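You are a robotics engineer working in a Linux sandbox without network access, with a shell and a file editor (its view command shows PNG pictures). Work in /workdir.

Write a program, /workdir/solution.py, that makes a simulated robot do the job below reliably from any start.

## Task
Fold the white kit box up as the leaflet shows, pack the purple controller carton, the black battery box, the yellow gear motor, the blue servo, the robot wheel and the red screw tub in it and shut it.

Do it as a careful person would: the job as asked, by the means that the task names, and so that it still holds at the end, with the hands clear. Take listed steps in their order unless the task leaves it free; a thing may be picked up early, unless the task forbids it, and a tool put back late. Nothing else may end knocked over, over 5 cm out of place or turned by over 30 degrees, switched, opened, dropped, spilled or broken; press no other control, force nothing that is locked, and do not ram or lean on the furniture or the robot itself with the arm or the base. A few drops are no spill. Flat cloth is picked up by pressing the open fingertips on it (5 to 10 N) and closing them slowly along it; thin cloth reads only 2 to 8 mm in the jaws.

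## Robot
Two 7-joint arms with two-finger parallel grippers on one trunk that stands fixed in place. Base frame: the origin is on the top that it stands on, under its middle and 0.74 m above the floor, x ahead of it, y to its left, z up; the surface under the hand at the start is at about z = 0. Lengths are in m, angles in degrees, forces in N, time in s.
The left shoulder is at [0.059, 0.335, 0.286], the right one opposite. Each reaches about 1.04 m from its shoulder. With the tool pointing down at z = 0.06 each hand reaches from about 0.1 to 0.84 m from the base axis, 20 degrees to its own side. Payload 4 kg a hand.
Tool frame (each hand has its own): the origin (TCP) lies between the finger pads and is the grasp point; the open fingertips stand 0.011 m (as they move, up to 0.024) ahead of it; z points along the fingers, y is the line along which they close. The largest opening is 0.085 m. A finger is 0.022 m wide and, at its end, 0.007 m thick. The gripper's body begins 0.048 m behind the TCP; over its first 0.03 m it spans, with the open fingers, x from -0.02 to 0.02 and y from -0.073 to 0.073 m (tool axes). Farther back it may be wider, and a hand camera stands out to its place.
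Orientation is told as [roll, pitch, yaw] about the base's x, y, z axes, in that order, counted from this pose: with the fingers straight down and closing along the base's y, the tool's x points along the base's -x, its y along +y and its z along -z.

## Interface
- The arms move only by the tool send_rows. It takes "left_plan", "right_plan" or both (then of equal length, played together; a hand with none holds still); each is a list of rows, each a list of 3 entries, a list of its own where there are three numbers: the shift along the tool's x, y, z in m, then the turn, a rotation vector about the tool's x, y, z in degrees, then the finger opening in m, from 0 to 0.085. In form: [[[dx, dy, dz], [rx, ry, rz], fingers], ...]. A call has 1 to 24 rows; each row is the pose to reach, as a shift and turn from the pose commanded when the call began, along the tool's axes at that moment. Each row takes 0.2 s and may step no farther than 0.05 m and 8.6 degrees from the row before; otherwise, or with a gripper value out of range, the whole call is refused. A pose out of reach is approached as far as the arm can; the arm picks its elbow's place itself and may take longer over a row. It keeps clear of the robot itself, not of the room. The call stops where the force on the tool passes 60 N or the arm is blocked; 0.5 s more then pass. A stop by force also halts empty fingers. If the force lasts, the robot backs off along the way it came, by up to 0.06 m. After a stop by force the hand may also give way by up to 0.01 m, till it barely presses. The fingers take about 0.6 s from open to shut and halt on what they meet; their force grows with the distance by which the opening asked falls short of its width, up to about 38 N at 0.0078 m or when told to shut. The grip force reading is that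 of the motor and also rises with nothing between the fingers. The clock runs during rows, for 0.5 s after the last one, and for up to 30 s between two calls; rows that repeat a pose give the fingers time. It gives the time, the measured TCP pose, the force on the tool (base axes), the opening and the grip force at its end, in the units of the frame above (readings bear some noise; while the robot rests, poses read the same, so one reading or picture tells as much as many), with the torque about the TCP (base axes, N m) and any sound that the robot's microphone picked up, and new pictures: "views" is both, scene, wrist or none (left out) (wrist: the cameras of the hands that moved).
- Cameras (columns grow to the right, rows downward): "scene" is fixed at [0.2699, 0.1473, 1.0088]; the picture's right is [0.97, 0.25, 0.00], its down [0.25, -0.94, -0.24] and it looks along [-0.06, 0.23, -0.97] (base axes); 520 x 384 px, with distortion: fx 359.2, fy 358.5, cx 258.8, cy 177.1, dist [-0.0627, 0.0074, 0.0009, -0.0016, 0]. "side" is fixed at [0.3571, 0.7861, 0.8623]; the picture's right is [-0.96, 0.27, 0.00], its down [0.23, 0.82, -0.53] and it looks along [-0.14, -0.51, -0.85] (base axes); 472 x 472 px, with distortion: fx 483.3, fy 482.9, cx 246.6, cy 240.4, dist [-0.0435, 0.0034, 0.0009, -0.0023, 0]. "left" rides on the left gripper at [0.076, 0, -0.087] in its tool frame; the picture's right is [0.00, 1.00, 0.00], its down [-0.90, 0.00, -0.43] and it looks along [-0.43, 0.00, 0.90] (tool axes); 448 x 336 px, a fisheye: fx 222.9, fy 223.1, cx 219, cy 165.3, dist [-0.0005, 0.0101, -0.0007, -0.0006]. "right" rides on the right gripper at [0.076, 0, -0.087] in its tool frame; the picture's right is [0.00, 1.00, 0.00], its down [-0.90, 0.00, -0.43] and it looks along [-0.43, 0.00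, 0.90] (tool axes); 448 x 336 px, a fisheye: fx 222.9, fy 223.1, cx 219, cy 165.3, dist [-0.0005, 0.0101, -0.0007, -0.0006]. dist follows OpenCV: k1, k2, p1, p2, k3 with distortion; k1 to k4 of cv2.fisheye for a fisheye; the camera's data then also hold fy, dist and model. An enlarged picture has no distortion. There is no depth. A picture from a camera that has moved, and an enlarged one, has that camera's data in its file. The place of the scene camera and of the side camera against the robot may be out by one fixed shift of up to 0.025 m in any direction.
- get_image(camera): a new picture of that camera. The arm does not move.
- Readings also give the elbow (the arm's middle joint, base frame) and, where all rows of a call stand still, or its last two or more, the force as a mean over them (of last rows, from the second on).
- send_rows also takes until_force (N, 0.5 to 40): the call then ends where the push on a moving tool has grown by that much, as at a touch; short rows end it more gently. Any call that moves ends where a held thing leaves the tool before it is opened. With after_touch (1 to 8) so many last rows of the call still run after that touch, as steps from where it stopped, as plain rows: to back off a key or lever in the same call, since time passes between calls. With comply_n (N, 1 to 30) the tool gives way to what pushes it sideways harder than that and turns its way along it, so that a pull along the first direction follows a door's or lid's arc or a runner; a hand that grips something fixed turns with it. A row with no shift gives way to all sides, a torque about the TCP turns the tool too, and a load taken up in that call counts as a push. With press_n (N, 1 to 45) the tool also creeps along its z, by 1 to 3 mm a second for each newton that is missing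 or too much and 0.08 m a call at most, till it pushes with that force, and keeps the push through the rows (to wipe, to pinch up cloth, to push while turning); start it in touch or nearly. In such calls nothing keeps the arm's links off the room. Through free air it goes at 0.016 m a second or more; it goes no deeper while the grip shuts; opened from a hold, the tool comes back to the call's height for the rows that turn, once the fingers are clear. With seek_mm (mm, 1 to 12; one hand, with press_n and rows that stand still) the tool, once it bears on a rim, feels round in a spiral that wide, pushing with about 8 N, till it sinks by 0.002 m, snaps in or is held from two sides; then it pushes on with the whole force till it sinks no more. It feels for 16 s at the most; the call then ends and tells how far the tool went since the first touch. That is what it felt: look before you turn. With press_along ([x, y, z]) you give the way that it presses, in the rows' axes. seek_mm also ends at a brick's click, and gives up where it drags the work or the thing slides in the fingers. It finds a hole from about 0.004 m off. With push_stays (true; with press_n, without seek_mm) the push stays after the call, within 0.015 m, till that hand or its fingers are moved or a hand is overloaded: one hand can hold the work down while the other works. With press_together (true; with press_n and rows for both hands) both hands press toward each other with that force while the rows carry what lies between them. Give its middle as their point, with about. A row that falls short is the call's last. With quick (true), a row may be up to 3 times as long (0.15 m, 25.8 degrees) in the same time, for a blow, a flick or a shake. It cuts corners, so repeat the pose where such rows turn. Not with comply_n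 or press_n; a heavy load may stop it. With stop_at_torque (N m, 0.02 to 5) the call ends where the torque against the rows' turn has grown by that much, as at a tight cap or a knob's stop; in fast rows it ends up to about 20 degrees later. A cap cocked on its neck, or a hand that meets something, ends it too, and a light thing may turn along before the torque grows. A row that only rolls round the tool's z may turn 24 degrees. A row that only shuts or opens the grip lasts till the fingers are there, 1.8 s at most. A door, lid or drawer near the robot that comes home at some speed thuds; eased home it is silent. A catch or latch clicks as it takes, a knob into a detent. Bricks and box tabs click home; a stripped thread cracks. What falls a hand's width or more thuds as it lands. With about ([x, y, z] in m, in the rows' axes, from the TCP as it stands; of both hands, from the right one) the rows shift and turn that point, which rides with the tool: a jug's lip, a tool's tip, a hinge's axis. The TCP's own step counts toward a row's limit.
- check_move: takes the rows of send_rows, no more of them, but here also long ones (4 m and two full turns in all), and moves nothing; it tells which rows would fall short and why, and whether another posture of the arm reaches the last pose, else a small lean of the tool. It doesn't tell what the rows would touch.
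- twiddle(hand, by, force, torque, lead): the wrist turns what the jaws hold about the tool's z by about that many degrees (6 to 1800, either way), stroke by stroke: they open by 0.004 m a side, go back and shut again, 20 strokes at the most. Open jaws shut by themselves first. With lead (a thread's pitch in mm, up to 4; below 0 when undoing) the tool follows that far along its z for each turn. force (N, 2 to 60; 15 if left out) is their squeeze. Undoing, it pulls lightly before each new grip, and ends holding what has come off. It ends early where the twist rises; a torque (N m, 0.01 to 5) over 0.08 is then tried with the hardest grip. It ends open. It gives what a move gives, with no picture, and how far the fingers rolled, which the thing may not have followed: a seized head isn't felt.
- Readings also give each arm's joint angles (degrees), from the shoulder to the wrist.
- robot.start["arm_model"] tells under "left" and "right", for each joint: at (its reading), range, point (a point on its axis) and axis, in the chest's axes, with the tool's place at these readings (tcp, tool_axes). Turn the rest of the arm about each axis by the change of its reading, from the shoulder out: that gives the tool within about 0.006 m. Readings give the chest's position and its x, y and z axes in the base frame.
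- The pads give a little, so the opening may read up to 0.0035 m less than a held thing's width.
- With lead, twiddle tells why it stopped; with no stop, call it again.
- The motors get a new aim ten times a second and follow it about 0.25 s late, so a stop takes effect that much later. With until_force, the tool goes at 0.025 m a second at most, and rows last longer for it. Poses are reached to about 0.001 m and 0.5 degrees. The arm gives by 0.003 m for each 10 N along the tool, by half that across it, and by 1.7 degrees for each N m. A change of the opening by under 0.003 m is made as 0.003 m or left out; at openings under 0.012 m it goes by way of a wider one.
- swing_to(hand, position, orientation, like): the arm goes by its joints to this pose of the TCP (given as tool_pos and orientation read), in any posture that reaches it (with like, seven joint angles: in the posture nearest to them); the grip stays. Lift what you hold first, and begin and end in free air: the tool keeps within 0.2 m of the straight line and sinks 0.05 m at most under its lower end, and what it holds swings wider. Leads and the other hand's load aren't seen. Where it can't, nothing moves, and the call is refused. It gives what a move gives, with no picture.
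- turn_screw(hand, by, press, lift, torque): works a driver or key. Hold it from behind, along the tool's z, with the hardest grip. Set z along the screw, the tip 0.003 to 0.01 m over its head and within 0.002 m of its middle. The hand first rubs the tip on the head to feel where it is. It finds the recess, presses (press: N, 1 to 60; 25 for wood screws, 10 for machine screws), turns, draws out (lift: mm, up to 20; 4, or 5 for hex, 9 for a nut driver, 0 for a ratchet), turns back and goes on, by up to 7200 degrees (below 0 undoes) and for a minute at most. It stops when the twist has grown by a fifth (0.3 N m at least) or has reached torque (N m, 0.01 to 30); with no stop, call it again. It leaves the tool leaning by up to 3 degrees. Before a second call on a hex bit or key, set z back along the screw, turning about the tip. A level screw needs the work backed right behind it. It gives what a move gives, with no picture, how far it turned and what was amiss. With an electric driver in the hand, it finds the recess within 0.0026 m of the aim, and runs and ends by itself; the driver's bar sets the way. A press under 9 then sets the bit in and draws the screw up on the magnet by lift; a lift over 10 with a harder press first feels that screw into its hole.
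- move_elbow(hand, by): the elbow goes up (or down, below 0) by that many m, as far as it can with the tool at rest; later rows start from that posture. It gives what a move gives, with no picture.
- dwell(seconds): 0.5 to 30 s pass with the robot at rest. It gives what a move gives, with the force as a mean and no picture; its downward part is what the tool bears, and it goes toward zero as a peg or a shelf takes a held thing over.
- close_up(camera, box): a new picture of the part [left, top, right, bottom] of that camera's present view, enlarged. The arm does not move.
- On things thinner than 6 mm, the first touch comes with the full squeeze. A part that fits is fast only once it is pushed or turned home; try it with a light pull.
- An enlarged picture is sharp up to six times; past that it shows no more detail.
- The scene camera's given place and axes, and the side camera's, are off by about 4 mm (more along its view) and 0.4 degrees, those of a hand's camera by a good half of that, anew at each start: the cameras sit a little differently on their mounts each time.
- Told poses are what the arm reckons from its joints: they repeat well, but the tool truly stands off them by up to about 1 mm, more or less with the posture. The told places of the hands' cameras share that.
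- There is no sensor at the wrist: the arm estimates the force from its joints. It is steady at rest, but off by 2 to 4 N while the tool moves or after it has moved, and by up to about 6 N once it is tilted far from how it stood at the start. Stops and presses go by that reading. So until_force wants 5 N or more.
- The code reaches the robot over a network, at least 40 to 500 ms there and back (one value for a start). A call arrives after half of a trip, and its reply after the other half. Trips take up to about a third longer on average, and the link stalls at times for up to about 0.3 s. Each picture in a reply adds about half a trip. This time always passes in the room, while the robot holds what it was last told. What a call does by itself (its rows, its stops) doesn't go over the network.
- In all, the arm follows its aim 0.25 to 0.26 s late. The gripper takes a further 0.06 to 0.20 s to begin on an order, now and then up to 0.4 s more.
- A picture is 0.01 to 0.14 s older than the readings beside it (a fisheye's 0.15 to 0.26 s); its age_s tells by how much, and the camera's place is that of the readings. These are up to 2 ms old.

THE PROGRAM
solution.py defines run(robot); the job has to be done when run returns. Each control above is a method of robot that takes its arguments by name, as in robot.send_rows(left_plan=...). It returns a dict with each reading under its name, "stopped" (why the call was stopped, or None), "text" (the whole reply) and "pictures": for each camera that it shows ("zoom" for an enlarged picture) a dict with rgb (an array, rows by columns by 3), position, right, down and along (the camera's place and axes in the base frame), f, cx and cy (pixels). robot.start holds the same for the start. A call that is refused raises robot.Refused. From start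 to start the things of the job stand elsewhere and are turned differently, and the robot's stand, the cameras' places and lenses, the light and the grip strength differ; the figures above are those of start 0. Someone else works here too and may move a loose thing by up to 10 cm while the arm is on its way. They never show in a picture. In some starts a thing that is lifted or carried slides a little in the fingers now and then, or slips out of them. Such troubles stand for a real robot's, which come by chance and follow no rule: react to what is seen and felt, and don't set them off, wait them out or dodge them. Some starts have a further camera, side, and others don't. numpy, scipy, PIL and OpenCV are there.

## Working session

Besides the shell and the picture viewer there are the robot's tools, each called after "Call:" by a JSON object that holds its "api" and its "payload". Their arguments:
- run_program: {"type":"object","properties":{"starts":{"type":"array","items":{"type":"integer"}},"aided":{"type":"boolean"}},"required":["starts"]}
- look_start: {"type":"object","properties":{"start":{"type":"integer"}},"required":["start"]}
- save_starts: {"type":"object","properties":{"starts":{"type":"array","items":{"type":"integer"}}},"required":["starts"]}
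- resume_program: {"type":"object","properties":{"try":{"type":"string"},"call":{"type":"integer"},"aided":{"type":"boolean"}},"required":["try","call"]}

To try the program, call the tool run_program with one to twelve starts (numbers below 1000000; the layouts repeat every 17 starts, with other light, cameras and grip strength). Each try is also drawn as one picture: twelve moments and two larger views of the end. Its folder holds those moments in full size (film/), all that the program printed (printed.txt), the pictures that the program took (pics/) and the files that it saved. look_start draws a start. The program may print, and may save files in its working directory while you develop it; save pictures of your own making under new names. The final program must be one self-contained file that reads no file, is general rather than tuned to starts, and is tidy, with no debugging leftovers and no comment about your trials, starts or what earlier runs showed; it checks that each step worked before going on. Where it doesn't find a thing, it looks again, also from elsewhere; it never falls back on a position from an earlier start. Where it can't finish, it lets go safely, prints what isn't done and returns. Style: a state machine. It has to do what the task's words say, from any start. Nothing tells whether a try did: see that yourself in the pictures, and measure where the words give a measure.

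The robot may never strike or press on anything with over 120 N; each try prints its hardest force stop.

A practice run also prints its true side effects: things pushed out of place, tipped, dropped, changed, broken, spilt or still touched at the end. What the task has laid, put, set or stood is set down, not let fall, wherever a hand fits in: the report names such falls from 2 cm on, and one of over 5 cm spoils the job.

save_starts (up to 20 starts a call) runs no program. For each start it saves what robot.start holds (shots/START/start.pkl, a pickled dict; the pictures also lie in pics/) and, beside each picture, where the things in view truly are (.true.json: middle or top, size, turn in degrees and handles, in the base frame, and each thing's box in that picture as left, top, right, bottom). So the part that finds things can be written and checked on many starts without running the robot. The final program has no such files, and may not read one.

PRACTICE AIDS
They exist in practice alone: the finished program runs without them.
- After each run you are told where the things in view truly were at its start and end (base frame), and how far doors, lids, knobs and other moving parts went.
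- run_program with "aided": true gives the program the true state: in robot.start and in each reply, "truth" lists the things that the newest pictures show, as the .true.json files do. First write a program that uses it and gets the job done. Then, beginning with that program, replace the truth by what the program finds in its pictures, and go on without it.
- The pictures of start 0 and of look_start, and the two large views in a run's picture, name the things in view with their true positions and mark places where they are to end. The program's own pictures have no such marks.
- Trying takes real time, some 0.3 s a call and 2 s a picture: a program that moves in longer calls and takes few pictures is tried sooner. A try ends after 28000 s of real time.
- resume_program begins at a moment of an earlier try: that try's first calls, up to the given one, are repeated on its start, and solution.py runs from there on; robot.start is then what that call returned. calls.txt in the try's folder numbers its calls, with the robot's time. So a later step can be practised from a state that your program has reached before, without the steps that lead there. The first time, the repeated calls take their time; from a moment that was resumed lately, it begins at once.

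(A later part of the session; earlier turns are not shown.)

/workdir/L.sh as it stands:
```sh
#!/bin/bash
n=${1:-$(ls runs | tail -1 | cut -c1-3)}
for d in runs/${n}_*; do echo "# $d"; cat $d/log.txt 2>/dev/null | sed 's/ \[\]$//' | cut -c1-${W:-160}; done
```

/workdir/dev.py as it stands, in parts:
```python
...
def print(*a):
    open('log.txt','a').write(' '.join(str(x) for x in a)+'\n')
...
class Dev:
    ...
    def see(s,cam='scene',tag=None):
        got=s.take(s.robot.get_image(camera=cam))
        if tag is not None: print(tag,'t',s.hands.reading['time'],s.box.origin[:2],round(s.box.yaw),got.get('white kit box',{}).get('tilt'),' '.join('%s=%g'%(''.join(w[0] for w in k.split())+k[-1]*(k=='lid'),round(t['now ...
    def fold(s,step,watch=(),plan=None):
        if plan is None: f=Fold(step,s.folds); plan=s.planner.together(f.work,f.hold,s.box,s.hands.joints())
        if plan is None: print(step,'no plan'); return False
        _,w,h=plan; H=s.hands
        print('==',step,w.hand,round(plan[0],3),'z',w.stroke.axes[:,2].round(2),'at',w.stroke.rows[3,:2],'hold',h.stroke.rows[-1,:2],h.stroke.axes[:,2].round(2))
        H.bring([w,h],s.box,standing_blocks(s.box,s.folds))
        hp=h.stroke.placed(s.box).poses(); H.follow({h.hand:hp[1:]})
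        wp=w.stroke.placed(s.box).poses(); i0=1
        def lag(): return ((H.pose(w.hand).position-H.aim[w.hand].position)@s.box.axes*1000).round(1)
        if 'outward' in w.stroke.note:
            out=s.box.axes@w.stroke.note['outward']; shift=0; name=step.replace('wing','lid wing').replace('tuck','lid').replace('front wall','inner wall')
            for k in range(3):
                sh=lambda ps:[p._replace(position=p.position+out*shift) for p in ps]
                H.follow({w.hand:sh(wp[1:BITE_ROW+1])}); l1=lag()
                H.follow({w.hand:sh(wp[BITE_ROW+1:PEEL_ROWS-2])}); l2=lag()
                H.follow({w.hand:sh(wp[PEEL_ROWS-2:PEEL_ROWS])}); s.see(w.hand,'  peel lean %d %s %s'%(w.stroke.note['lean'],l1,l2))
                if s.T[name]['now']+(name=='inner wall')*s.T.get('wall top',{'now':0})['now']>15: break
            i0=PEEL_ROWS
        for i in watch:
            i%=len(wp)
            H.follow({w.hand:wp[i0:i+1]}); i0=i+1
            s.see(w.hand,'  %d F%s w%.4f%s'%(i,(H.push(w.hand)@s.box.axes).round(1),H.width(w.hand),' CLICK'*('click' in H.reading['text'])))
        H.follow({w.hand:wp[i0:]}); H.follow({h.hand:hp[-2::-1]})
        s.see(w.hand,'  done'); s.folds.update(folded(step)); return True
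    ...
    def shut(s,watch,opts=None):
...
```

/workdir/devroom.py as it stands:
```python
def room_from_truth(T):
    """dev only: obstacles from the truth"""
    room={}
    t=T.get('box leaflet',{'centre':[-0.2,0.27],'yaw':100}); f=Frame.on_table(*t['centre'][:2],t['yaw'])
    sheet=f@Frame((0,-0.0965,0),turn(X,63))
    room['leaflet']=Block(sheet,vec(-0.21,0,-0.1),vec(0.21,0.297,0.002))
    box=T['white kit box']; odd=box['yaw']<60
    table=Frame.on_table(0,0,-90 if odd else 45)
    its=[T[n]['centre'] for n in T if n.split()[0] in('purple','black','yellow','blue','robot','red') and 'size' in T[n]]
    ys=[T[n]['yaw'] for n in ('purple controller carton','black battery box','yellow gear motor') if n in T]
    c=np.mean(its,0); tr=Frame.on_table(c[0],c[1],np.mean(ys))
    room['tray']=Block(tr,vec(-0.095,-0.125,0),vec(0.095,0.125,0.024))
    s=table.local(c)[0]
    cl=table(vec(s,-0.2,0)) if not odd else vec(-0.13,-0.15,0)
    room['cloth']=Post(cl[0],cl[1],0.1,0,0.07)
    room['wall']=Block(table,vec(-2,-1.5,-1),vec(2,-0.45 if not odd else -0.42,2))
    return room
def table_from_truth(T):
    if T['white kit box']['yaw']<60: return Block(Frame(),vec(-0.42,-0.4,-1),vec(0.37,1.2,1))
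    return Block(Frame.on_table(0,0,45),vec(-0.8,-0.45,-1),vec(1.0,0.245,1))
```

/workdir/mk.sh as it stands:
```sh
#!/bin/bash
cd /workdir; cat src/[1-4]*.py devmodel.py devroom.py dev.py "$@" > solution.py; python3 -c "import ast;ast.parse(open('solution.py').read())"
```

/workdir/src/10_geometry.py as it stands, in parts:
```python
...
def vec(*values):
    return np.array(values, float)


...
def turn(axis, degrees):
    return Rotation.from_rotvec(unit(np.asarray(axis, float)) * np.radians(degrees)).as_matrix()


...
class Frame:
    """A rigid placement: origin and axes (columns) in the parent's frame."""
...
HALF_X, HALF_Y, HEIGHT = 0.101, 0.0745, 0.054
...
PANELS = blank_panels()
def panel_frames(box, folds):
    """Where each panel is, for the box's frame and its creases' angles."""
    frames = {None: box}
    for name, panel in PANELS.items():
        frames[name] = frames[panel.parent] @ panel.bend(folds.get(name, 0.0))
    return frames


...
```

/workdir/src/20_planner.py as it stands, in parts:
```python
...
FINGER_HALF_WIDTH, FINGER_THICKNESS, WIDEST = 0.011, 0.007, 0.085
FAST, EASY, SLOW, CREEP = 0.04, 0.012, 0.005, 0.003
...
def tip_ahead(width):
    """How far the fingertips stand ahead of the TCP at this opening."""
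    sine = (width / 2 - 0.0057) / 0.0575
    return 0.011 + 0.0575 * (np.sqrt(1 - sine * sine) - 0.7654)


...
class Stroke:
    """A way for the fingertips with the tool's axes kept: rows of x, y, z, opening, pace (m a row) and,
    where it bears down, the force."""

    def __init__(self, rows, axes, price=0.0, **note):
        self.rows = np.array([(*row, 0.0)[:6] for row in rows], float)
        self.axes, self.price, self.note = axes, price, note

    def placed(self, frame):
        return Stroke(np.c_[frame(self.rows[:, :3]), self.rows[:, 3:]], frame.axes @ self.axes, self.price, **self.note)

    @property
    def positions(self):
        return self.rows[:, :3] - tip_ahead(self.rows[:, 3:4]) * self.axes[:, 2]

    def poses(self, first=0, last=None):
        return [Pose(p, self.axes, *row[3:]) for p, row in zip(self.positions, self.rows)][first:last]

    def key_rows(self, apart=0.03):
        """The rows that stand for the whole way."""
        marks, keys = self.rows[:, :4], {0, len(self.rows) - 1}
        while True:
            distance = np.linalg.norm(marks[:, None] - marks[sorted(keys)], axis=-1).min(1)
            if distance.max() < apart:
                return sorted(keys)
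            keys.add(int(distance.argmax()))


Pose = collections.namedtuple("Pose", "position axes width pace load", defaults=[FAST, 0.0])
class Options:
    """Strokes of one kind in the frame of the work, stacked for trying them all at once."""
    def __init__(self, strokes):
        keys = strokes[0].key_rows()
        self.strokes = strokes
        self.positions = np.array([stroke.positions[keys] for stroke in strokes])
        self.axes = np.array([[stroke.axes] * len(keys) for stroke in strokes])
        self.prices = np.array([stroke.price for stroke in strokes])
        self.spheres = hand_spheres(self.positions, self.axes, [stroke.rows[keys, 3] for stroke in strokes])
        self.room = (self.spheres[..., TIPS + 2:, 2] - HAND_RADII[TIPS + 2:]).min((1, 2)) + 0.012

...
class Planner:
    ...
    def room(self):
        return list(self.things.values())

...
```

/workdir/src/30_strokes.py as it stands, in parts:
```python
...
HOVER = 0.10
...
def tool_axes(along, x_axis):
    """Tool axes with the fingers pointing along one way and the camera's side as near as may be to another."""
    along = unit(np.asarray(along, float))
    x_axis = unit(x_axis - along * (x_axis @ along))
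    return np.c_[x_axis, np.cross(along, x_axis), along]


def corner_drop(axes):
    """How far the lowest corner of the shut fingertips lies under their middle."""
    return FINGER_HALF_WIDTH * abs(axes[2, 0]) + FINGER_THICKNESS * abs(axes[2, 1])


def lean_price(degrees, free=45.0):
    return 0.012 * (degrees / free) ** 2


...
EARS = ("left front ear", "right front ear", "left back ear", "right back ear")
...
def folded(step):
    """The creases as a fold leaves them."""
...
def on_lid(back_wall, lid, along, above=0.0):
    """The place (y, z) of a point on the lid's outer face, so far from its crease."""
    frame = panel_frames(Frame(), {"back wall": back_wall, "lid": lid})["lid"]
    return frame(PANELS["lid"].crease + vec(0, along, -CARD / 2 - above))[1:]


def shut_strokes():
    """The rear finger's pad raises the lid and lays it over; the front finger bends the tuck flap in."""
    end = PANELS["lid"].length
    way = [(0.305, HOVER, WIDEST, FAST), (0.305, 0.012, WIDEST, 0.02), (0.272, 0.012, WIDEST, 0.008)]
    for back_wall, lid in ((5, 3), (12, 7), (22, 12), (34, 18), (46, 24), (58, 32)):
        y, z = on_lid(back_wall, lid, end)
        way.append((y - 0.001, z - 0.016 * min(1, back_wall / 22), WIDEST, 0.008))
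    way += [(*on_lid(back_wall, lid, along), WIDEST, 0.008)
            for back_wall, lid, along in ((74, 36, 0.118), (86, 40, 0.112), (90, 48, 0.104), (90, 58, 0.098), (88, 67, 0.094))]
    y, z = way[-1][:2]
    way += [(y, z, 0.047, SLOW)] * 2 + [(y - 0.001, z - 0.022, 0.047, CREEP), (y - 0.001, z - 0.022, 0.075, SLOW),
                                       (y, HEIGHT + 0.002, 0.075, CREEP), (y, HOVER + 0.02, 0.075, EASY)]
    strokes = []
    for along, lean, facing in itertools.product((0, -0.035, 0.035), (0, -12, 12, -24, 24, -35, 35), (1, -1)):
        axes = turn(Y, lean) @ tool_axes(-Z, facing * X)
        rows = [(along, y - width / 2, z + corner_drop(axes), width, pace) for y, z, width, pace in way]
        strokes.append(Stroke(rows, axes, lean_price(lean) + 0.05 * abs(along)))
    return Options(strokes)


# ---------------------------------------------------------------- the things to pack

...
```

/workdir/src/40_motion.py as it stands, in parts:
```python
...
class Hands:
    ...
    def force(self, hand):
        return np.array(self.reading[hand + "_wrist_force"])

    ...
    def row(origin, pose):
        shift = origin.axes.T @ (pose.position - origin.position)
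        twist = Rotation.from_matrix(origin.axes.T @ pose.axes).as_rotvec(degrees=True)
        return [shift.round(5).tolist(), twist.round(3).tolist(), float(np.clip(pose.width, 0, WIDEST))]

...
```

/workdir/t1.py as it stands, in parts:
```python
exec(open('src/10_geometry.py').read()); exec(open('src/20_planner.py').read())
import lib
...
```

View /workdir/runs/032_start2/film.png

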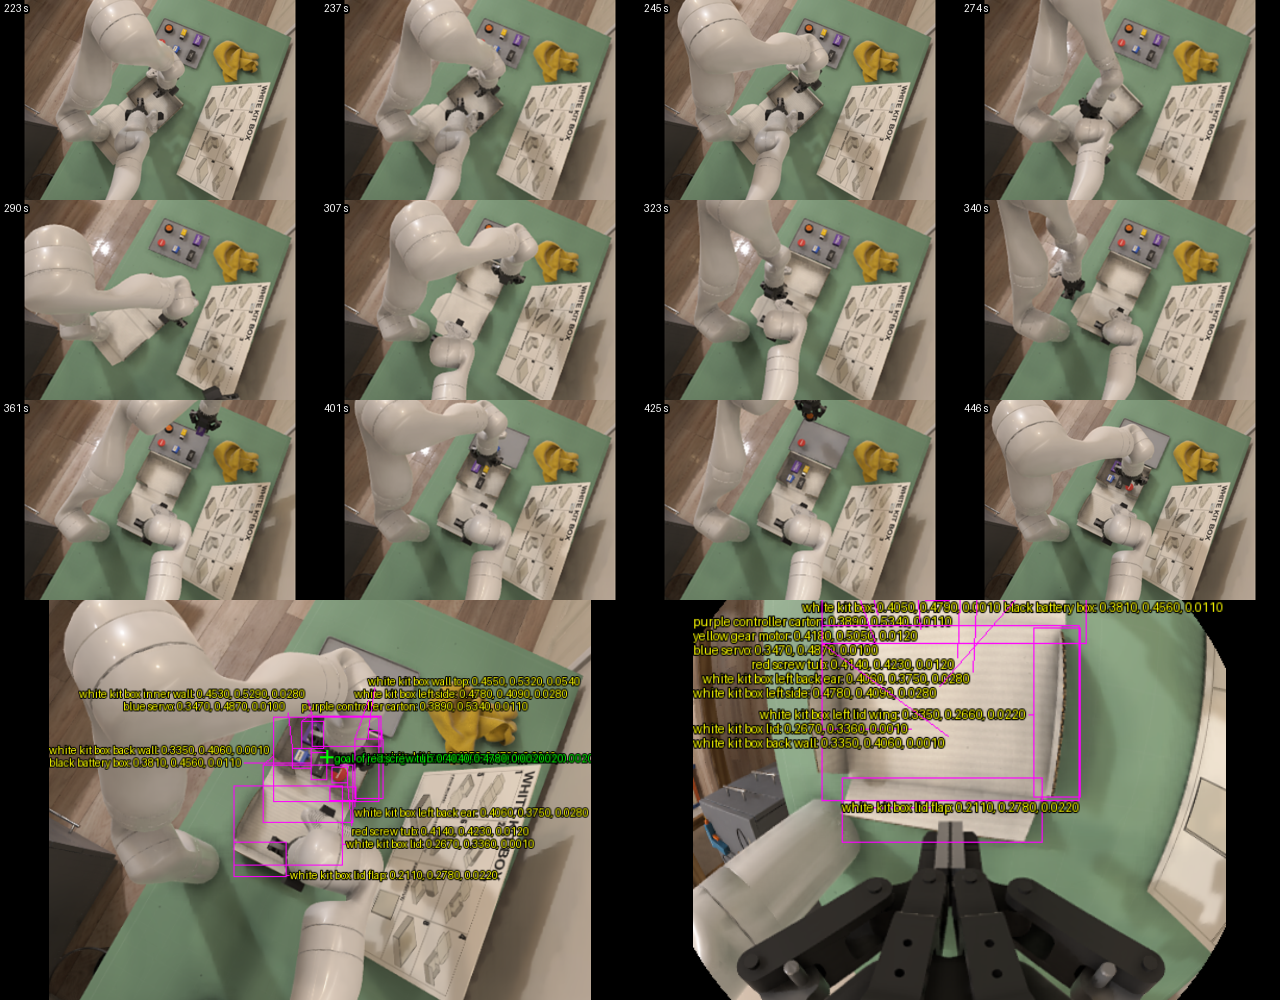

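```bash
cd /workdir; cat > e18.py <<'E'
def run(robot):
    d=Dev(robot,2,{'left side':89,'right side':89,**{e:87 for e in EARS},**folded('inner wall'),'left wing':92,'right wing':92,'tuck flap':65}); H=d.hands
    H.aim['right']=H.aim['right']._replace(width=0)
    d.see('scene','start')
    d.shut((2,4,6,8,9,10,11,12,13,15,16,17,18))
    robot.dwell(seconds=5); d.see('scene','after')
E
./mk.sh e18.py
```

```text
(no output)
```

Call:
{"api": "resume_program", "payload": {"try": "runs/032_start2", "call": 204, "aided": true}}

```text
start 2: the program ran to its end; ended at 491 s after 35 calls; force stops 0; side effects: none; picture: runs/033_start2/film.png
truly, at the start (base frame, m): white kit box middle [0.327, 0.381, 0.001], turned 117.0 degrees; purple controller carton middle [0.62, 0.603, 0.013], turned -132.0 degrees; white kit box inside top [0.326, 0.381, 0.002], turned 117.0 degrees; black battery box middle [0.561, 0.539, 0.013], turned -135.0 degrees; yellow gear motor middle [0.564, 0.655, 0.014], turned -131.0 degrees; blue servo middle [0.506, 0.589, 0.012], turned -134.0 degrees; robot wheel middle [0.508, 0.706, 0.013], turned -130.0 degrees; red screw tub middle [0.449, 0.642, 0.014], turned -133.0 degrees; goods tray middle [0.535, 0.623, 0.005], turned -133.0 degrees; box leaflet middle [0.534, 0.149, 0.133], turned -132.0 degrees; white kit box right front ear middle [0.359, 0.541, 0.001], turned to -0.0 degrees (shut 90.0, open 0.0); white kit box inner wall middle [0.468, 0.454, 0.001], turned to -0.0 degrees (shut 90.0, open 0.0); white kit box wall top middle [0.443, 0.441, 0.001], turned to -0.0 degrees (shut 90.0, open 0.0); white kit box front wall middle [0.417, 0.428, 0.001], turned to -0.0 degrees (shut 90.0, open 0.0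); white kit box left back ear middle [0.297, 0.222, 0.001], turned to 0.0 degrees (shut 90.0, open 0.0); white kit box left lid wing middle [0.202, 0.183, 0.001], turned to 0.0 degrees (shut 90.0, open 0.0)
truly, at the end (base frame, m): white kit box middle [0.42, 0.496, 0.001], turned 137.0 degrees; purple controller carton middle [0.404, 0.551, 0.011], turned -134.0 degrees; white kit box inside top [0.42, 0.495, 0.002], turned 137.0 degrees; black battery box middle [0.397, 0.473, 0.011], turned -131.0 degrees; yellow gear motor middle [0.433, 0.522, 0.012], turned -138.0 degrees; blue servo middle [0.363, 0.503, 0.01], turned -133.0 degrees; robot wheel middle [0.47, 0.487, 0.011], turned -133.0 degrees; red screw tub middle [0.43, 0.44, 0.012], turned -134.0 degrees; white kit box wall top middle [0.47, 0.549, 0.054], turned to 84.8 degrees (shut 90.0, open 0.0); white kit box inner wall middle [0.468, 0.547, 0.028], turned to 94.4 degrees (shut 90.0, open 0.0); white kit box front wall middle [0.472, 0.55, 0.028], turned to 89.5 degrees (shut 90.0, open 0.0); white kit box left side middle [0.494, 0.426, 0.028], turned to 89.0 degrees (shut 90.0, open 0.0); white kit box right side middle [0.347, 0.566, 0.028], turned to 89.0 degrees (shut 90.0, open 0.0); white kit box left back ear middle [0.422, 0.392, 0.028], turned to 85.7 degrees (shut 90.0, open 0.0); white kit box right back ear middle [0.316, 0.492, 0.028], turned to 86.3 degrees (shut 90.0, open 0.0); white kit box back wall middle [0.351, 0.422, 0.001], turned to 0.0 degrees (shut 90.0, open 0.0)
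truly, parts that move: white kit box right front ear turns from 90 (shut) to 0 (open) degrees: -0 at the start, -0 to -0 on the way, -0 at the end; white kit box inner wall turns from 90 (shut) to 0 (open) degrees: -0 at the start, -0 to 94.4 on the way, 94.4 at the end; white kit box wall top turns from 90 (shut) to 0 (open) degrees: -0 at the start, -0 to 84.8 on the way, 84.8 at the end; white kit box front wall turns from 90 (shut) to 0 (open) degrees: -0 at the start, -0 to 89.5 on the way, 89.5 at the end; white kit box left back ear turns from 90 (shut) to 0 (open) degrees: 0 at the start, 0 to 85.8 on the way, 85.7 at the end; white kit box left lid wing turns from 90 (shut) to 0 (open) degrees: 0 at the start, 0 to 172 on the way, 91.9 at the end; white kit box back wall turns from 90 (shut) to 0 (open) degrees: 0.3 at the start, -0.4 to 6.3 on the way, 0 at the end; white kit box right back ear turns from 90 (shut) to 0 (open) degrees: 86.5 at the start, 86.3 to 86.5 on the way, 86.3 at the end
```

```bash
cd /workdir; W=220 ./L.sh 033; ls runs/033_start2/pics | tail -30; cat sheet.py
```

```text
# runs/033_start2
start t 446.1 [0.405 0.479] 136 0 lbe=86 lf=65 ls=89 llw=92 wt=85 iw=94
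shut left 0.02896083210371332 [ 0.41  0.   -0.91] 0.0
  2 F[-0.8  0.7 -1.7] t 457.0 [0.405 0.479] 136 0 lf=88 llw=92 rlw=92 lbe=86 rbe=86 ls=89
  4 F[ 0.1 -0.9 -0.6] t 458.9 [0.41  0.484] 136 0 lf=78 ld=6 llw=92 rlw=92 bw=6 lbe=86 rbe=86 ls=89
  6 F[-0.   2.   0.1] t 462.0 [0.42  0.496] 137 0 lf=65 llw=92 rlw=92 lbe=86 rbe=86 ls=89
  8 F[-0.9  2.2  2.2] t 465.7 [0.42  0.496] 137 0 lbe=86 rbe=86 wt=85 ls=89 rs=89 iw=94
  9 F[-0.2  2.4  4. ] t 467.8 [0.42  0.496] 137 0 wt=85 lbe=86 rbe=86 iw=94 ls=89 fw=90 rs=89
  10 F[0.1 2.1 4.6] t 469.7 [0.42  0.496] 137 0 wt=85 iw=94 fw=90 ls=89 lbe=86 rs=89 rbe=86
  11 F[0.2 3.5 5.3] t 471.2 [0.42  0.496] 137 0 wt=85 iw=94 fw=90 ls=89 rs=89 lbe=86 rbe=86
  12 F[-0.2  1.7  3.1] t 472.6 [0.42  0.496] 137 0 wt=85 iw=94 fw=90 ls=89 rs=89 lbe=86 rbe=86
  13 F[0.7 2.3 4.6] t 473.7 [0.42  0.496] 137 0 wt=85 iw=94 fw=90 ls=89 rs=89 lbe=86 rbe=86
  15 F[0.4 1.6 3.8] t 476.4 [0.42  0.496] 137 0 wt=85 iw=94 fw=90 ls=89 lbe=86 rs=89 rbe=86
  16 F[-0.4  0.9  3.1] t 478.7 [0.42  0.496] 137 0 wt=85 iw=94 fw=90 ls=89 lbe=86 rs=89 rbe=86
  17 F[-0.3  1.6  3.7] t 480.8 [0.42  0.496] 137 0 wt=85 iw=94 fw=90 ls=89 rs=89 lbe=86 rbe=86
  18 F[-0.9  1.4  3.4] t 482.6 [0.42  0.496] 137 0 wt=85 iw=94 fw=90 ls=89 rs=89 lbe=86 rbe=86
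  done t 484.6 [0.42  0.496] 137 0 wt=85 iw=94 fw=90 ls=89 rs=89 lbe=86 rbe=86
after t 484.6 [0.42  0.496] 137 0 wt=85 iw=94 fw=90 ls=89 rs=89 lbe=86 rbe=86
256_scene.json
256_scene.png
258_scene.json
258_scene.png
260_scene.json
260_scene.png
262_scene.json
262_scene.png
264_scene.json
264_scene.png
266_scene.json
266_scene.png
268_scene.json
268_scene.png
270_scene.json
270_scene.png
272_scene.json
272_scene.png
274_scene.json
274_scene.png
276_scene.json
276_scene.png
278_scene.json
278_scene.png
280_scene.json
280_scene.png
282_scene.json
282_scene.png
284_scene.json
284_scene.png
import sys,glob,os
from lib import *
# usage: sheet.py run pattern ncol [first last] ; crop via env CROP=l,t,r,b ; SC scale
run=sys.argv[1]
d=sorted(glob.glob('runs/*'))[-1] if run=='-' else glob.glob(f'runs/{int(run):03d}_*')[0]
fs=sorted(glob.glob(f'{d}/{sys.argv[2]}'))
if len(sys.argv)>4: fs=eval('fs['+sys.argv[4]+']')
ims=[]
for f in fs:
    im=cv2.imread(f)
    if os.environ.get('CROP'):
        l,t,r,b=map(int,os.environ['CROP'].split(',')); im=im[t:b,l:r]
    sc=float(os.environ.get('SC',1)); im=cv2.resize(im,None,fx=sc,fy=sc,interpolation=cv2.INTER_AREA if sc<1 else cv2.INTER_CUBIC)
    cv2.putText(im,os.path.basename(f)[:-4],(3,14),0,0.5,(0,0,255),1); ims.append(im)
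cv2.imwrite('v/a.png',grid(ims,int(sys.argv[3]))); print(d,len(ims))
```

```bash
cd /workdir; python3 - <<'E'
s=open('src/30_strokes.py').read()
a=s.index('def shut_strokes'); b=s.index('# ---------------------------------------------------------------- the things to pack')
new='''def raise_strokes():
    """The shut fingers go under the lid's end as a wedge, take it up and lay it over the box."""
    end, strokes = PANELS["lid"].length, []
    for along, wedge, lean, facing in itertools.product((0, -0.03, 0.03), (35, 25), (0, -15, 15, -30, 30), (1, -1)):
        axes = turn(Y, lean) @ turn(X, -wedge) @ tool_axes(-Z, facing * Y)
        back = -axes[1:, 2] / np.linalg.norm(axes[1:, 2])
        corner = FINGER_HALF_WIDTH * vec(-back[1], back[0])
        low = corner_drop(axes) + corner[1] - 0.001
        way = [(0.3 + 0.03, HOVER, FAST), (0.295, low + 0.01, FAST), (0.29, low, SLOW), (0.2735, low, SLOW)]
        for back_wall, lid, under in ((6, 4, 0.004), (12, 8, 0.01), (20, 12, 0.018), (33, 20, 0.025)):
            way.append((*(on_lid(back_wall, lid, end) - back * under + vec(0, low) * (1 - under / 0.025)), SLOW))
        way += [(*on_lid(back_wall, lid, end - 0.025), 0.008)
                for back_wall, lid in ((46, 27), (60, 33), (74, 38), (88, 42), (90, 52), (90, 60), (90, 60))]
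        way += [(*on_lid(back_wall, lid, end - 0.025), 0.015) for back_wall, lid in ((76, 45), (55, 32), (36, 20))]
        way.append((way[-1][0] + 0.03, way[-1][1] + 0.02, 0.015))
        rows = [(along, y - corner[0], z - corner[1], 0, pace) for y, z, pace in way]
        strokes.append(Stroke(rows, axes, lean_price(lean) + 0.05 * abs(along) + 0.0003 * (35 - wedge)))
    return Options(strokes)


def shut_strokes():
    """The rear finger's pad lays the lid over; the front finger bends the tuck flap in."""
    way = [(0.25, 0.22, WIDEST, FAST), (0.25, 0.10, WIDEST, 0.02)]
    way += [(*on_lid(back_wall, lid, along), WIDEST, 0.008) for back_wall, lid, along in (
        (46, 27, 0.118), (60, 33, 0.118), (74, 36, 0.118), (86, 40, 0.112), (90, 48, 0.104), (90, 58, 0.098), (88, 67, 0.094))]
    y, z = way[-1][:2]
    way += [(y, z, 0.047, SLOW)] * 2 + [(y - 0.001, z - 0.022, 0.047, CREEP), (y - 0.001, z - 0.022, 0.075, SLOW),
                                       (y, HEIGHT + 0.002, 0.075, CREEP), (y, HOVER + 0.02, 0.075, EASY)]
    strokes = []
    for along, lean, facing in itertools.product((0, -0.035, 0.035), (0, -12, 12, -24, 24, -35, 35), (1, -1)):
        axes = turn(Y, lean) @ tool_axes(-Z, facing * X)
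        rows = [(along, y - width / 2, z + corner_drop(axes), width, pace) for y, z, width, pace in way]
        strokes.append(Stroke(rows, axes, lean_price(lean) + 0.05 * abs(along)))
    return Options(strokes)


'''
open('src/30_strokes.py','w').write(s[:a]+new+s[b:])
E
cat > e18.py <<'E'
def run(robot):
    d=Dev(robot,2,{'left side':89,'right side':89,**{e:87 for e in EARS},**folded('inner wall'),'left wing':92,'right wing':92,'tuck flap':65}); H=d.hands
    H.aim['right']=H.aim['right']._replace(width=0)
    d.see('scene','start')
    d.shut((3,4,5,6,7,9,11,12,14,17),raise_strokes())
    robot.dwell(seconds=2); d.see('scene','after')
E
./mk.sh e18.py; cat ld.py; python3 - <<'E'
exec(open('/workdir/ld.py').read())
np.set_printoptions(precision=3,suppress=True)
o=raise_strokes(); s=o.strokes[0]; print(s.axes, s.rows, o.room[:8])
E
```

```text
import glob,sys,time
for f in sorted(glob.glob('/workdir/src/[1234]*.py'))+['/workdir/devroom.py']: exec(open(f).read())
import lib,pickle
[[ 0.     1.     0.   ]
 [ 0.819  0.    -0.574]
 [-0.574  0.    -0.819]] [[ 0.     0.339  0.094  0.     0.04   0.   ]
 [ 0.     0.304  0.015  0.     0.04   0.   ]
 [ 0.     0.299  0.005  0.     0.005  0.   ]
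 [ 0.     0.283  0.005  0.     0.005  0.   ]
 [ 0.     0.274  0.03   0.     0.005  0.   ]
 [ 0.     0.264  0.052  0.     0.005  0.   ]
 [ 0.     0.244  0.076  0.     0.005  0.   ]
 [ 0.     0.2    0.116  0.     0.005  0.   ]
 [ 0.     0.155  0.145  0.     0.008  0.   ]
 [ 0.     0.105  0.158  0.     0.008  0.   ]
 [ 0.     0.055  0.155  0.     0.008  0.   ]
 [ 0.     0.011  0.138  0.     0.008  0.   ]
 [ 0.    -0.008  0.121  0.     0.008  0.   ]
 [ 0.    -0.018  0.107  0.     0.008  0.   ]
 [ 0.    -0.018  0.107  0.     0.008  0.   ]
 [ 0.     0.037  0.147  0.     0.015  0.   ]
 [ 0.     0.121  0.155  0.     0.015  0.   ]
 [ 0.     0.193  0.122  0.     0.015  0.   ]
 [ 0.     0.223  0.142  0.     0.015  0.   ]] [0.044 0.049 0.043 0.043 0.043 0.043 0.033 0.033]
```

```bash
cd /workdir; python3 - <<'E'
s=open('src/20_planner.py').read()
s=s.replace('''    """A way for the fingertips with the tool's axes kept: rows of x, y, z, opening, pace (m a row) and,
    where it bears down, the force."""''','''    """A way for the fingertips: rows of x, y, z, opening, pace (m a row) and, where it bears down, the force;
    the tool's axes for all rows or for each."""''')
s=s.replace("self.axes, self.price, self.note = axes, price, note","self.axes, self.price, self.note = np.broadcast_to(axes, (len(rows), 3, 3)), price, note")
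s=s.replace("tip_ahead(self.rows[:, 3:4]) * self.axes[:, 2]","tip_ahead(self.rows[:, 3:4]) * self.axes[:, :, 2]")
s=s.replace("return [Pose(p, self.axes, *row[3:]) for p, row in zip(self.positions, self.rows)][first:last]","return [Pose(p, axes, *row[3:]) for p, axes, row in zip(self.positions, self.axes, self.rows)][first:last]")
s=s.replace("self.axes = np.array([[stroke.axes] * len(keys) for stroke in strokes])","self.axes = np.array([stroke.axes[keys] for stroke in strokes])")
open('src/20_planner.py','w').write(s)
s=open('dev.py').read()
s=s.replace("stroke.axes[:,2]","stroke.axes[0][:,2]")
open('dev.py','w').write(s)
s=open('src/30_strokes.py').read()
a=s.index('def raise_strokes'); b=s.index('def shut_strokes')
new='''def raise_strokes():
    """Pinch the tuck flap and take the lid up by it; the tool turns less than the lid, the flap's crease does the rest."""
    flap, strokes = PANELS["tuck flap"], []
    way = [(0, 0, 90, 0.09, 0.05, FAST), (0, 0, 90, 0.014, 0.05, EASY), (0, 0, 105, 0.014, 0.01, SLOW), (0, 0, 110, 0.014, 0, SLOW)]
    way += [(88 * share, 30 * share, 110 - 52 * share, 0.014, 0, 0.012) for share in np.linspace(0, 1, 9)]
    way += [(70, 22, 60, 0.014, 0, 0.012), (52, 14, 62, 0.014, 0, 0.012), (52, 14, 62, 0.014, 0.05, SLOW), (52, 14, 62, 0.075, 0.05, EASY)]
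    frames = [panel_frames(Frame(), {"back wall": back_wall, "lid": lid, "tuck flap": tuck})["tuck flap"]
              for back_wall, lid, tuck, *_ in way]
    for along, lean, facing in itertools.product((0, -0.035, 0.035), (0, -15, 15, -30, 30), (1, -1)):
        grip = turn(Z, lean) @ tool_axes(-Y, facing * X)
        sunk = FINGER_HALF_WIDTH * abs(grip[1, 0])
        rows = [(*frame(flap.crease + vec(along, out + sunk, 0)), width, pace)
                for frame, (*_, out, width, pace) in zip(frames, way)]
        strokes.append(Stroke(rows, [frame.axes @ grip for frame in frames], lean_price(lean) + 0.05 * abs(along)))
    return Options(strokes)


'''
open('src/30_strokes.py','w').write(s[:a]+new+s[b:])
E
cat > e18.py <<'E'
def run(robot):
    d=Dev(robot,2,{'left side':89,'right side':89,**{e:87 for e in EARS},**folded('inner wall'),'left wing':92,'right wing':92,'tuck flap':65}); H=d.hands
    H.aim['right']=H.aim['right']._replace(width=0)
    d.see('scene','start')
    d.shut((1,4,6,8,10,12,14,15),raise_strokes())
    robot.dwell(seconds=2); d.see('scene','after')
E
./mk.sh e18.py; python3 - <<'E'
exec(open('/workdir/ld.py').read())
np.set_printoptions(precision=3,suppress=True)
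o=raise_strokes(); s=o.strokes[0]; print(np.c_[s.rows,s.axes[:,:,2]], o.room[:8])
E
```

```text
[[ 0.     0.27   0.091  0.05   0.04   0.     0.    -0.    -1.   ]
 [ 0.     0.27   0.015  0.05   0.012  0.     0.    -0.    -1.   ]
 [ 0.     0.266  0.014  0.01   0.005  0.     0.     0.259 -0.966]
 [ 0.     0.265  0.014  0.     0.005  0.     0.     0.342 -0.94 ]
 [ 0.     0.265  0.014  0.     0.012  0.     0.     0.342 -0.94 ]
 [ 0.     0.257  0.059  0.     0.012  0.     0.     0.473 -0.881]
 [ 0.     0.239  0.102  0.     0.012  0.     0.     0.595 -0.804]
 [ 0.     0.211  0.139  0.     0.012  0.     0.     0.704 -0.71 ]
 [ 0.     0.175  0.168  0.     0.012  0.     0.     0.799 -0.602]
 [ 0.     0.132  0.188  0.     0.012  0.     0.     0.877 -0.481]
 [ 0.     0.087  0.196  0.     0.012  0.     0.     0.937 -0.35 ]
 [ 0.     0.04   0.194  0.     0.012  0.     0.     0.977 -0.212]
 [ 0.    -0.004  0.181  0.     0.012  0.     0.     0.998 -0.07 ]
 [ 0.     0.075  0.199  0.     0.012  0.     0.     0.883 -0.469]
 [ 0.     0.156  0.184  0.     0.012  0.     0.     0.616 -0.788]
 [ 0.     0.156  0.184  0.05   0.005  0.     0.     0.616 -0.788]
 [ 0.     0.119  0.232  0.05   0.012  0.     0.     0.616 -0.788]] [0.057 0.057 0.058 0.058 0.058 0.058 0.054 0.054]
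```

Call:
{"api": "resume_program", "payload": {"try": "runs/032_start2", "call": 204, "aided": true}}

```text
start 2: the program ran to its end; ended at 451 s after 4 calls; force stops 0; side effects: none; picture: runs/034_start2/film.png
truly, at the start (base frame, m): white kit box middle [0.327, 0.381, 0.001], turned 117.0 degrees; purple controller carton middle [0.62, 0.603, 0.013], turned -132.0 degrees; white kit box inside top [0.326, 0.381, 0.002], turned 117.0 degrees; black battery box middle [0.561, 0.539, 0.013], turned -135.0 degrees; yellow gear motor middle [0.564, 0.655, 0.014], turned -131.0 degrees; blue servo middle [0.506, 0.589, 0.012], turned -134.0 degrees; robot wheel middle [0.508, 0.706, 0.013], turned -130.0 degrees; red screw tub middle [0.449, 0.642, 0.014], turned -133.0 degrees; goods tray middle [0.535, 0.623, 0.005], turned -133.0 degrees; box leaflet middle [0.534, 0.149, 0.133], turned -132.0 degrees; white kit box right front ear middle [0.359, 0.541, 0.001], turned to -0.0 degrees (shut 90.0, open 0.0); white kit box inner wall middle [0.468, 0.454, 0.001], turned to -0.0 degrees (shut 90.0, open 0.0); white kit box wall top middle [0.443, 0.441, 0.001], turned to -0.0 degrees (shut 90.0, open 0.0); white kit box front wall middle [0.417, 0.428, 0.001], turned to -0.0 degrees (shut 90.0, open 0.0); white kit box left back ear middle [0.297, 0.222, 0.001], turned to 0.0 degrees (shut 90.0, open 0.0); white kit box left lid wing middle [0.202, 0.183, 0.001], turned to 0.0 degrees (shut 90.0, open 0.0)
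truly, at the end (base frame, m): white kit box middle [0.405, 0.479, 0.001], turned 136.0 degrees; purple controller carton middle [0.389, 0.534, 0.011], turned -134.0 degrees; white kit box inside top [0.404, 0.478, 0.002], turned 136.0 degrees; black battery box middle [0.381, 0.456, 0.011], turned -132.0 degrees; yellow gear motor middle [0.418, 0.505, 0.012], turned -138.0 degrees; blue servo middle [0.347, 0.487, 0.01], turned -133.0 degrees; robot wheel middle [0.455, 0.47, 0.011], turned -134.0 degrees; red screw tub middle [0.414, 0.423, 0.012], turned -134.0 degrees; white kit box left back ear middle [0.406, 0.375, 0.028], turned to 85.7 degrees (shut 90.0, open 0.0); white kit box lid flap middle [0.211, 0.278, 0.022], turned to 65.0 degrees (shut 90.0, open 0.0); white kit box left side middle [0.478, 0.409, 0.028], turned to 89.0 degrees (shut 90.0, open 0.0); white kit box left lid wing middle [0.335, 0.266, 0.022], turned to 91.9 degrees (shut 90.0, open 0.0); white kit box wall top middle [0.455, 0.532, 0.054], turned to 84.8 degrees (shut 90.0, open 0.0); white kit box lid middle [0.267, 0.336, 0.001], turned to -0.1 degrees (shut 90.0, open 0.0); white kit box back wall middle [0.335, 0.406, 0.001], turned to 0.1 degrees (shut 90.0, open 0.0); white kit box inner wall middle [0.453, 0.529, 0.028], turned to 94.4 degrees (shut 90.0, open 0.0)
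truly, parts that move: white kit box right front ear turns from 90 (shut) to 0 (open) degrees: -0 at the start, -0 to -0 on the way, -0 at the end; white kit box inner wall turns from 90 (shut) to 0 (open) degrees: -0 at the start, -0 to 94.4 on the way, 94.4 at the end; white kit box wall top turns from 90 (shut) to 0 (open) degrees: -0 at the start, -0 to 84.8 on the way, 84.8 at the end; white kit box front wall turns from 90 (shut) to 0 (open) degrees: -0 at the start, -0 to -0 on the way, -0 at the end; white kit box left back ear turns from 90 (shut) to 0 (open) degrees: 0 at the start, 0 to 85.7 on the way, 85.7 at the end; white kit box left lid wing turns from 90 (shut) to 0 (open) degrees: 0 at the start, 0 to 91.9 on the way, 91.9 at the end; white kit box lid flap turns from 90 (shut) to 0 (open) degrees: 65 at the start, 65 to 65 on the way, 65 at the end; white kit box left side turns from 90 (shut) to 0 (open) degrees: 89 at the start, 89 to 89 on the way, 89 at the end
```

```bash
cd /workdir; W=220 ./L.sh; CROP=150,60,400,320 SC=1.25 python3 sheet.py - 'pics/*scene.png' 4 '-12:'
```

```text
# runs/034_start2
start t 446.1 [0.405 0.479] 136 0 lbe=86 lf=65 ls=89 llw=92 wt=85 iw=94
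no shut plan
after t 446.1 [0.405 0.479] 136 0 lbe=86 lf=65 ls=89 llw=92 wt=85 iw=94
runs/034_start2 3
```

```bash
cd /workdir; python3 - <<'E'
s=open('src/30_strokes.py').read()
a=s.index('    way = [(0, 0, 90, 0.09'); b=s.index('    frames = [panel_frames(Frame(), {"back wall": back_wall')
s=s[:a]+'''    way = [(0, 0, 88, 0.09, 0.06, FAST), (0, 0, 88, 0.014, 0.06, EASY), (0, 0, 88, 0.014, 0.01, SLOW), (0, 0, 88, 0.014, 0, SLOW)]
    way += [(88 * share, 0, 88 - 46 * share, 0.014, 0, 0.012) for share in np.linspace(0, 1, 7)]
    way += [(88, 0, 42, 0.014, 0, 0.012), (66, 0, 52, 0.014, 0, 0.012), (44, 0, 60, 0.014, 0, 0.012), (44, 0, 60, 0.014, 0.06, SLOW), (44, 0, 60, 0.075, 0.06, EASY)]
'''+s[b:]
open('src/30_strokes.py','w').write(s)
E
sed -i 's/(1,4,6,8,10,12,14,15)/(4,7,11,13,14)/' e18.py; ./mk.sh e18.py
```

```text
(no output)
```

Call:
{"api": "resume_program", "payload": {"try": "runs/032_start2", "call": 204, "aided": true}}

```text
start 2: the program ran to its end; ended at 480 s after 19 calls; force stops 0; side effects: none; picture: runs/035_start2/film.png
truly, at the start (base frame, m): white kit box middle [0.327, 0.381, 0.001], turned 117.0 degrees; purple controller carton middle [0.62, 0.603, 0.013], turned -132.0 degrees; white kit box inside top [0.326, 0.381, 0.002], turned 117.0 degrees; black battery box middle [0.561, 0.539, 0.013], turned -135.0 degrees; yellow gear motor middle [0.564, 0.655, 0.014], turned -131.0 degrees; blue servo middle [0.506, 0.589, 0.012], turned -134.0 degrees; robot wheel middle [0.508, 0.706, 0.013], turned -130.0 degrees; red screw tub middle [0.449, 0.642, 0.014], turned -133.0 degrees; goods tray middle [0.535, 0.623, 0.005], turned -133.0 degrees; box leaflet middle [0.534, 0.149, 0.133], turned -132.0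 degrees; white kit box right front ear middle [0.359, 0.541, 0.001], turned to -0.0 degrees (shut 90.0, open 0.0); white kit box inner wall middle [0.468, 0.454, 0.001], turned to -0.0 degrees (shut 90.0, open 0.0); white kit box wall top middle [0.443, 0.441, 0.001], turned to -0.0 degrees (shut 90.0, open 0.0); white kit box front wall middle [0.417, 0.428, 0.001], turned to -0.0 degrees (shut 90.0, open 0.0); white kit box left back ear middle [0.297, 0.222, 0.001], turned to 0.0 degrees (shut 90.0, open 0.0); white kit box left lid wing middle [0.202, 0.183, 0.001], turned to 0.0 degrees (shut 90.0, open 0.0)
truly, at the end (base frame, m): white kit box middle [0.405, 0.479, 0.001], turned 136.0 degrees; purple controller carton middle [0.388, 0.532, 0.011], turned -134.0 degrees; white kit box inside top [0.404, 0.478, 0.002], turned 136.0 degrees; black battery box middle [0.381, 0.456, 0.011], turned -132.0 degrees; yellow gear motor middle [0.418, 0.505, 0.012], turned -139.0 degrees; blue servo middle [0.347, 0.487, 0.01], turned -133.0 degrees; robot wheel middle [0.454, 0.469, 0.011], turned -134.0 degrees; red screw tub middle [0.414, 0.423, 0.012], turned -134.0 degrees; white kit box lid flap middle [0.225, 0.292, 0.095], turned to 59.9 degrees (shut 90.0, open 0.0); white kit box lid middle [0.273, 0.342, 0.047], turned to -0.8 degrees (shut 90.0, open 0.0); white kit box left lid wing middle [0.346, 0.278, 0.067], turned to 91.9 degrees (shut 90.0, open 0.0); white kit box right lid wing middle [0.206, 0.412, 0.067], turned to 91.9 degrees (shut 90.0, open 0.0); white kit box back wall middle [0.336, 0.407, 0.011], turned to 22.2 degrees (shut 90.0, open 0.0); white kit box left back ear middle [0.406, 0.375, 0.028], turned to 86.2 degrees (shut 90.0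, open 0.0); white kit box right back ear middle [0.301, 0.476, 0.028], turned to 86.6 degrees (shut 90.0, open 0.0); white kit box left side middle [0.478, 0.409, 0.028], turned to 89.0 degrees (shut 90.0, open 0.0)
truly, parts that move: white kit box right front ear turns from 90 (shut) to 0 (open) degrees: -0 at the start, -0 to -0 on the way, -0 at the end; white kit box inner wall turns from 90 (shut) to 0 (open) degrees: -0 at the start, -0 to 94.4 on the way, 94.4 at the end; white kit box wall top turns from 90 (shut) to 0 (open) degrees: -0 at the start, -0 to 84.8 on the way, 84.8 at the end; white kit box front wall turns from 90 (shut) to 0 (open) degrees: -0 at the start, -0 to 89.5 on the way, 89.5 at the end; white kit box left back ear turns from 90 (shut) to 0 (open) degrees: 0 at the start, 0 to 88.6 on the way, 86.2 at the end; white kit box left lid wing turns from 90 (shut) to 0 (open) degrees: 0 at the start, 0 to 91.9 on the way, 91.9 at the end; white kit box lid flap turns from 90 (shut) to 0 (open) degrees: 65 at the start, 46.3 to 88.1 on the way, 59.9 at the end; white kit box left side turns from 90 (shut) to 0 (open) degrees: 89 at the start, 89 to 89 on the way, 89 at the end
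```

```bash
cd /workdir; W=220 ./L.sh; CROP=150,60,400,320 SC=1.25 python3 sheet.py - 'pics/*scene.png' 4 '-8:'
```

```text
# runs/035_start2
start t 446.1 [0.405 0.479] 136 0 lbe=86 lf=65 ls=89 llw=92 wt=85 iw=94
shut left 0.025007846269348422 [ 0.5  -0.03 -0.87] 0.0
  4 F[ 0.6 -1.  -0.5] t 461.1 [0.405 0.478] 136 0 lf=88 llw=92 rlw=92 lbe=86 rbe=86 ls=89
  7 F[-0.3  1.6  0.1] t 464.8 [0.419 0.493] 136 10 lf=72 ld=12 llw=92 rlw=92 bw=15 lbe=86 rbe=86 ls=89
  11 F[-1.   1.5  2.7] t 468.8 [0.422 0.496] 136 1 lf=46 ld=10 llw=92 rlw=92 bw=73 lbe=89 rbe=89 wt=85
  13 F[-1.3  1.1 -0.4] t 472.3 [0.405 0.479] 136 0 lf=59 ld=3 llw=92 rlw=92 bw=42 lbe=86 rbe=87 ls=89
  14 F[ 0.2  1.6 -1.1] t 474.8 [0.405 0.479] 136 0 lf=60 llw=92 rlw=92 bw=22 lbe=86 rbe=87 ls=89
  done t 476.7 [0.405 0.479] 136 0 lf=60 llw=92 rlw=92 bw=22 lbe=86 rbe=87 ls=89
after t 476.7 [0.405 0.479] 136 0 lf=60 llw=92 rlw=92 bw=22 lbe=86 rbe=87 ls=89
runs/035_start2 8
```

```bash
cd /workdir; python3 - <<'E'
s=open('src/30_strokes.py').read()
a=s.index('    way = [(0.25, 0.22, WIDEST'); b=s.index('    y, z = way[-1][:2]')
s=s[:a]+'''    way = [(0.29, 0.15, WIDEST, FAST), (0.29, 0.04, WIDEST, 0.02)]
    way += [(*(on_lid(back_wall, lid, PANELS["lid"].length) - (0, 0.028)), WIDEST, 0.008)
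            for back_wall, lid in ((22, 0), (34, 8), (46, 18), (58, 28))]
    way += [(*on_lid(back_wall, lid, along), WIDEST, 0.008) for back_wall, lid, along in (
        (74, 36, 0.118), (86, 40, 0.112), (90, 48, 0.104), (90, 58, 0.098), (88, 67, 0.094))]
'''+s[b:]
open('src/30_strokes.py','w').write(s)
E
cat > e19.py <<'E'
def run(robot):
    d=Dev(robot,2,{'left side':89,'right side':89,**{e:87 for e in EARS},**folded('inner wall'),'left wing':92,'right wing':92,'tuck flap':60,'back wall':22}); H=d.hands
    H.aim['right']=H.aim['right']._replace(width=0)
    d.see('scene','start')
    d.shut((2,3,4,5,6,7,8,9,10,12,13,14,15))
    robot.dwell(seconds=2); d.see('scene','after')
E
./mk.sh e19.py; tail -1 runs/035*/calls.txt
```

```text
223 479.5 s get_image
```

Call:
{"api": "resume_program", "payload": {"try": "runs/035_start2", "call": 223, "aided": true}}

```text
start 2: the program crashed; ended at 502 s after 19 calls; force stops 1, the hardest at 63 N; side effects: kit box lid is still touched; kit box flap is still touched; picture: runs/036_start2/film.png
truly, at the start (base frame, m): white kit box middle [0.327, 0.381, 0.001], turned 117.0 degrees; purple controller carton middle [0.62, 0.603, 0.013], turned -132.0 degrees; white kit box inside top [0.326, 0.381, 0.002], turned 117.0 degrees; black battery box middle [0.561, 0.539, 0.013], turned -135.0 degrees; yellow gear motor middle [0.564, 0.655, 0.014], turned -131.0 degrees; blue servo middle [0.506, 0.589, 0.012], turned -134.0 degrees; robot wheel middle [0.508, 0.706, 0.013], turned -130.0 degrees; red screw tub middle [0.449, 0.642, 0.014], turned -133.0 degrees; goods tray middle [0.535, 0.623, 0.005], turned -133.0 degrees; box leaflet middle [0.534, 0.149, 0.133], turned -132.0 degrees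; white kit box right front ear middle [0.359, 0.541, 0.001], turned to -0.0 degrees (shut 90.0, open 0.0); white kit box inner wall middle [0.468, 0.454, 0.001], turned to -0.0 degrees (shut 90.0, open 0.0); white kit box wall top middle [0.443, 0.441, 0.001], turned to -0.0 degrees (shut 90.0, open 0.0); white kit box front wall middle [0.417, 0.428, 0.001], turned to -0.0 degrees (shut 90.0, open 0.0); white kit box left back ear middle [0.297, 0.222, 0.001], turned to 0.0 degrees (shut 90.0, open 0.0); white kit box left lid wing middle [0.202, 0.183, 0.001], turned to 0.0 degrees (shut 90.0, open 0.0)
truly, at the end (base frame, m): white kit box middle [0.442, 0.513, 0.001], turned 136.0 degrees; purple controller carton middle [0.425, 0.567, 0.011], turned -134.0 degrees; white kit box inside top [0.441, 0.512, 0.002], turned 136.0 degrees; black battery box middle [0.418, 0.49, 0.011], turned -132.0 degrees; yellow gear motor middle [0.454, 0.539, 0.012], turned -139.0 degrees; blue servo middle [0.386, 0.523, 0.01], turned -134.0 degrees; robot wheel middle [0.491, 0.503, 0.011], turned -134.0 degrees; red screw tub middle [0.454, 0.46, 0.012], turned -133.0 degrees; white kit box lid flap middle [0.415, 0.485, 0.189], turned to 5.4 degrees (shut 90.0, open 0.0); white kit box lid middle [0.386, 0.456, 0.105], turned to 66.3 degrees (shut 90.0, open 0.0); white kit box left lid wing middle [0.469, 0.404, 0.1], turned to 96.6 degrees (shut 90.0, open 0.0); white kit box right lid wing middle [0.332, 0.536, 0.1], turned to 96.6 degrees (shut 90.0, open 0.0); white kit box wall top middle [0.492, 0.565, 0.054], turned to 84.8 degrees (shut 90.0, open 0.0); white kit box inner wall middle [0.49, 0.563, 0.028], turned to 94.4 degrees (shut 90.0, open 0.0); white kit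 box front wall middle [0.493, 0.567, 0.028], turned to 89.5 degrees (shut 90.0, open 0.0); white kit box left back ear middle [0.449, 0.416, 0.027], turned to 104.2 degrees (shut 90.0, open 0.0)
truly, parts that move: white kit box right front ear turns from 90 (shut) to 0 (open) degrees: -0 at the start, -0 to -0 on the way, -0 at the end; white kit box inner wall turns from 90 (shut) to 0 (open) degrees: -0 at the start, -0 to 94.4 on the way, 94.4 at the end; white kit box wall top turns from 90 (shut) to 0 (open) degrees: -0 at the start, -0 to 84.8 on the way, 84.8 at the end; white kit box front wall turns from 90 (shut) to 0 (open) degrees: -0 at the start, -0 to 89.5 on the way, 89.5 at the end; white kit box left back ear turns from 90 (shut) to 0 (open) degrees: 0 at the start, 0 to 107.4 on the way, 104.2 at the end; white kit box left lid wing turns from 90 (shut) to 0 (open) degrees: 0 at the start, 0 to 97.2 on the way, 96.6 at the end; white kit box lid flap turns from 90 (shut) to 0 (open) degrees: 65 at the start, 1.5 to 96.4 on the way, 5.4 at the end; white kit box left side turns from 90 (shut) to 0 (open) degrees: 89 at the start, 89 to 89 on the way, 89 at the end
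Traceback (most recent call last):
  File "solution.py", line 1220, in run
    d.shut((2,3,4,5,6,7,8,9,10,12,13,14,15))
    ~~~~~~^^^^^^^^^^^^^^^^^^^^^^^^^^^^^^^^^^
  File "solution.py", line 1213, in shut
    H.follow({h:ps[i0:i+1]}); i0=i+1; s.see('scene','  %d F%s'%(i,(H.push(h)@s.box.axes).round(1)))
    ~~~~~~~~^^^^^^^^^^^^^^^^
  File "solution.py", line 1018, in follow
    raise Trouble(stop or "a pose is out of reach")
<run_path>.Trouble: stopped in row 2 (left hand): the force on the tool passed its limit at 63 N (the readings are from after the stop); the commanded pose is now the measured one
```

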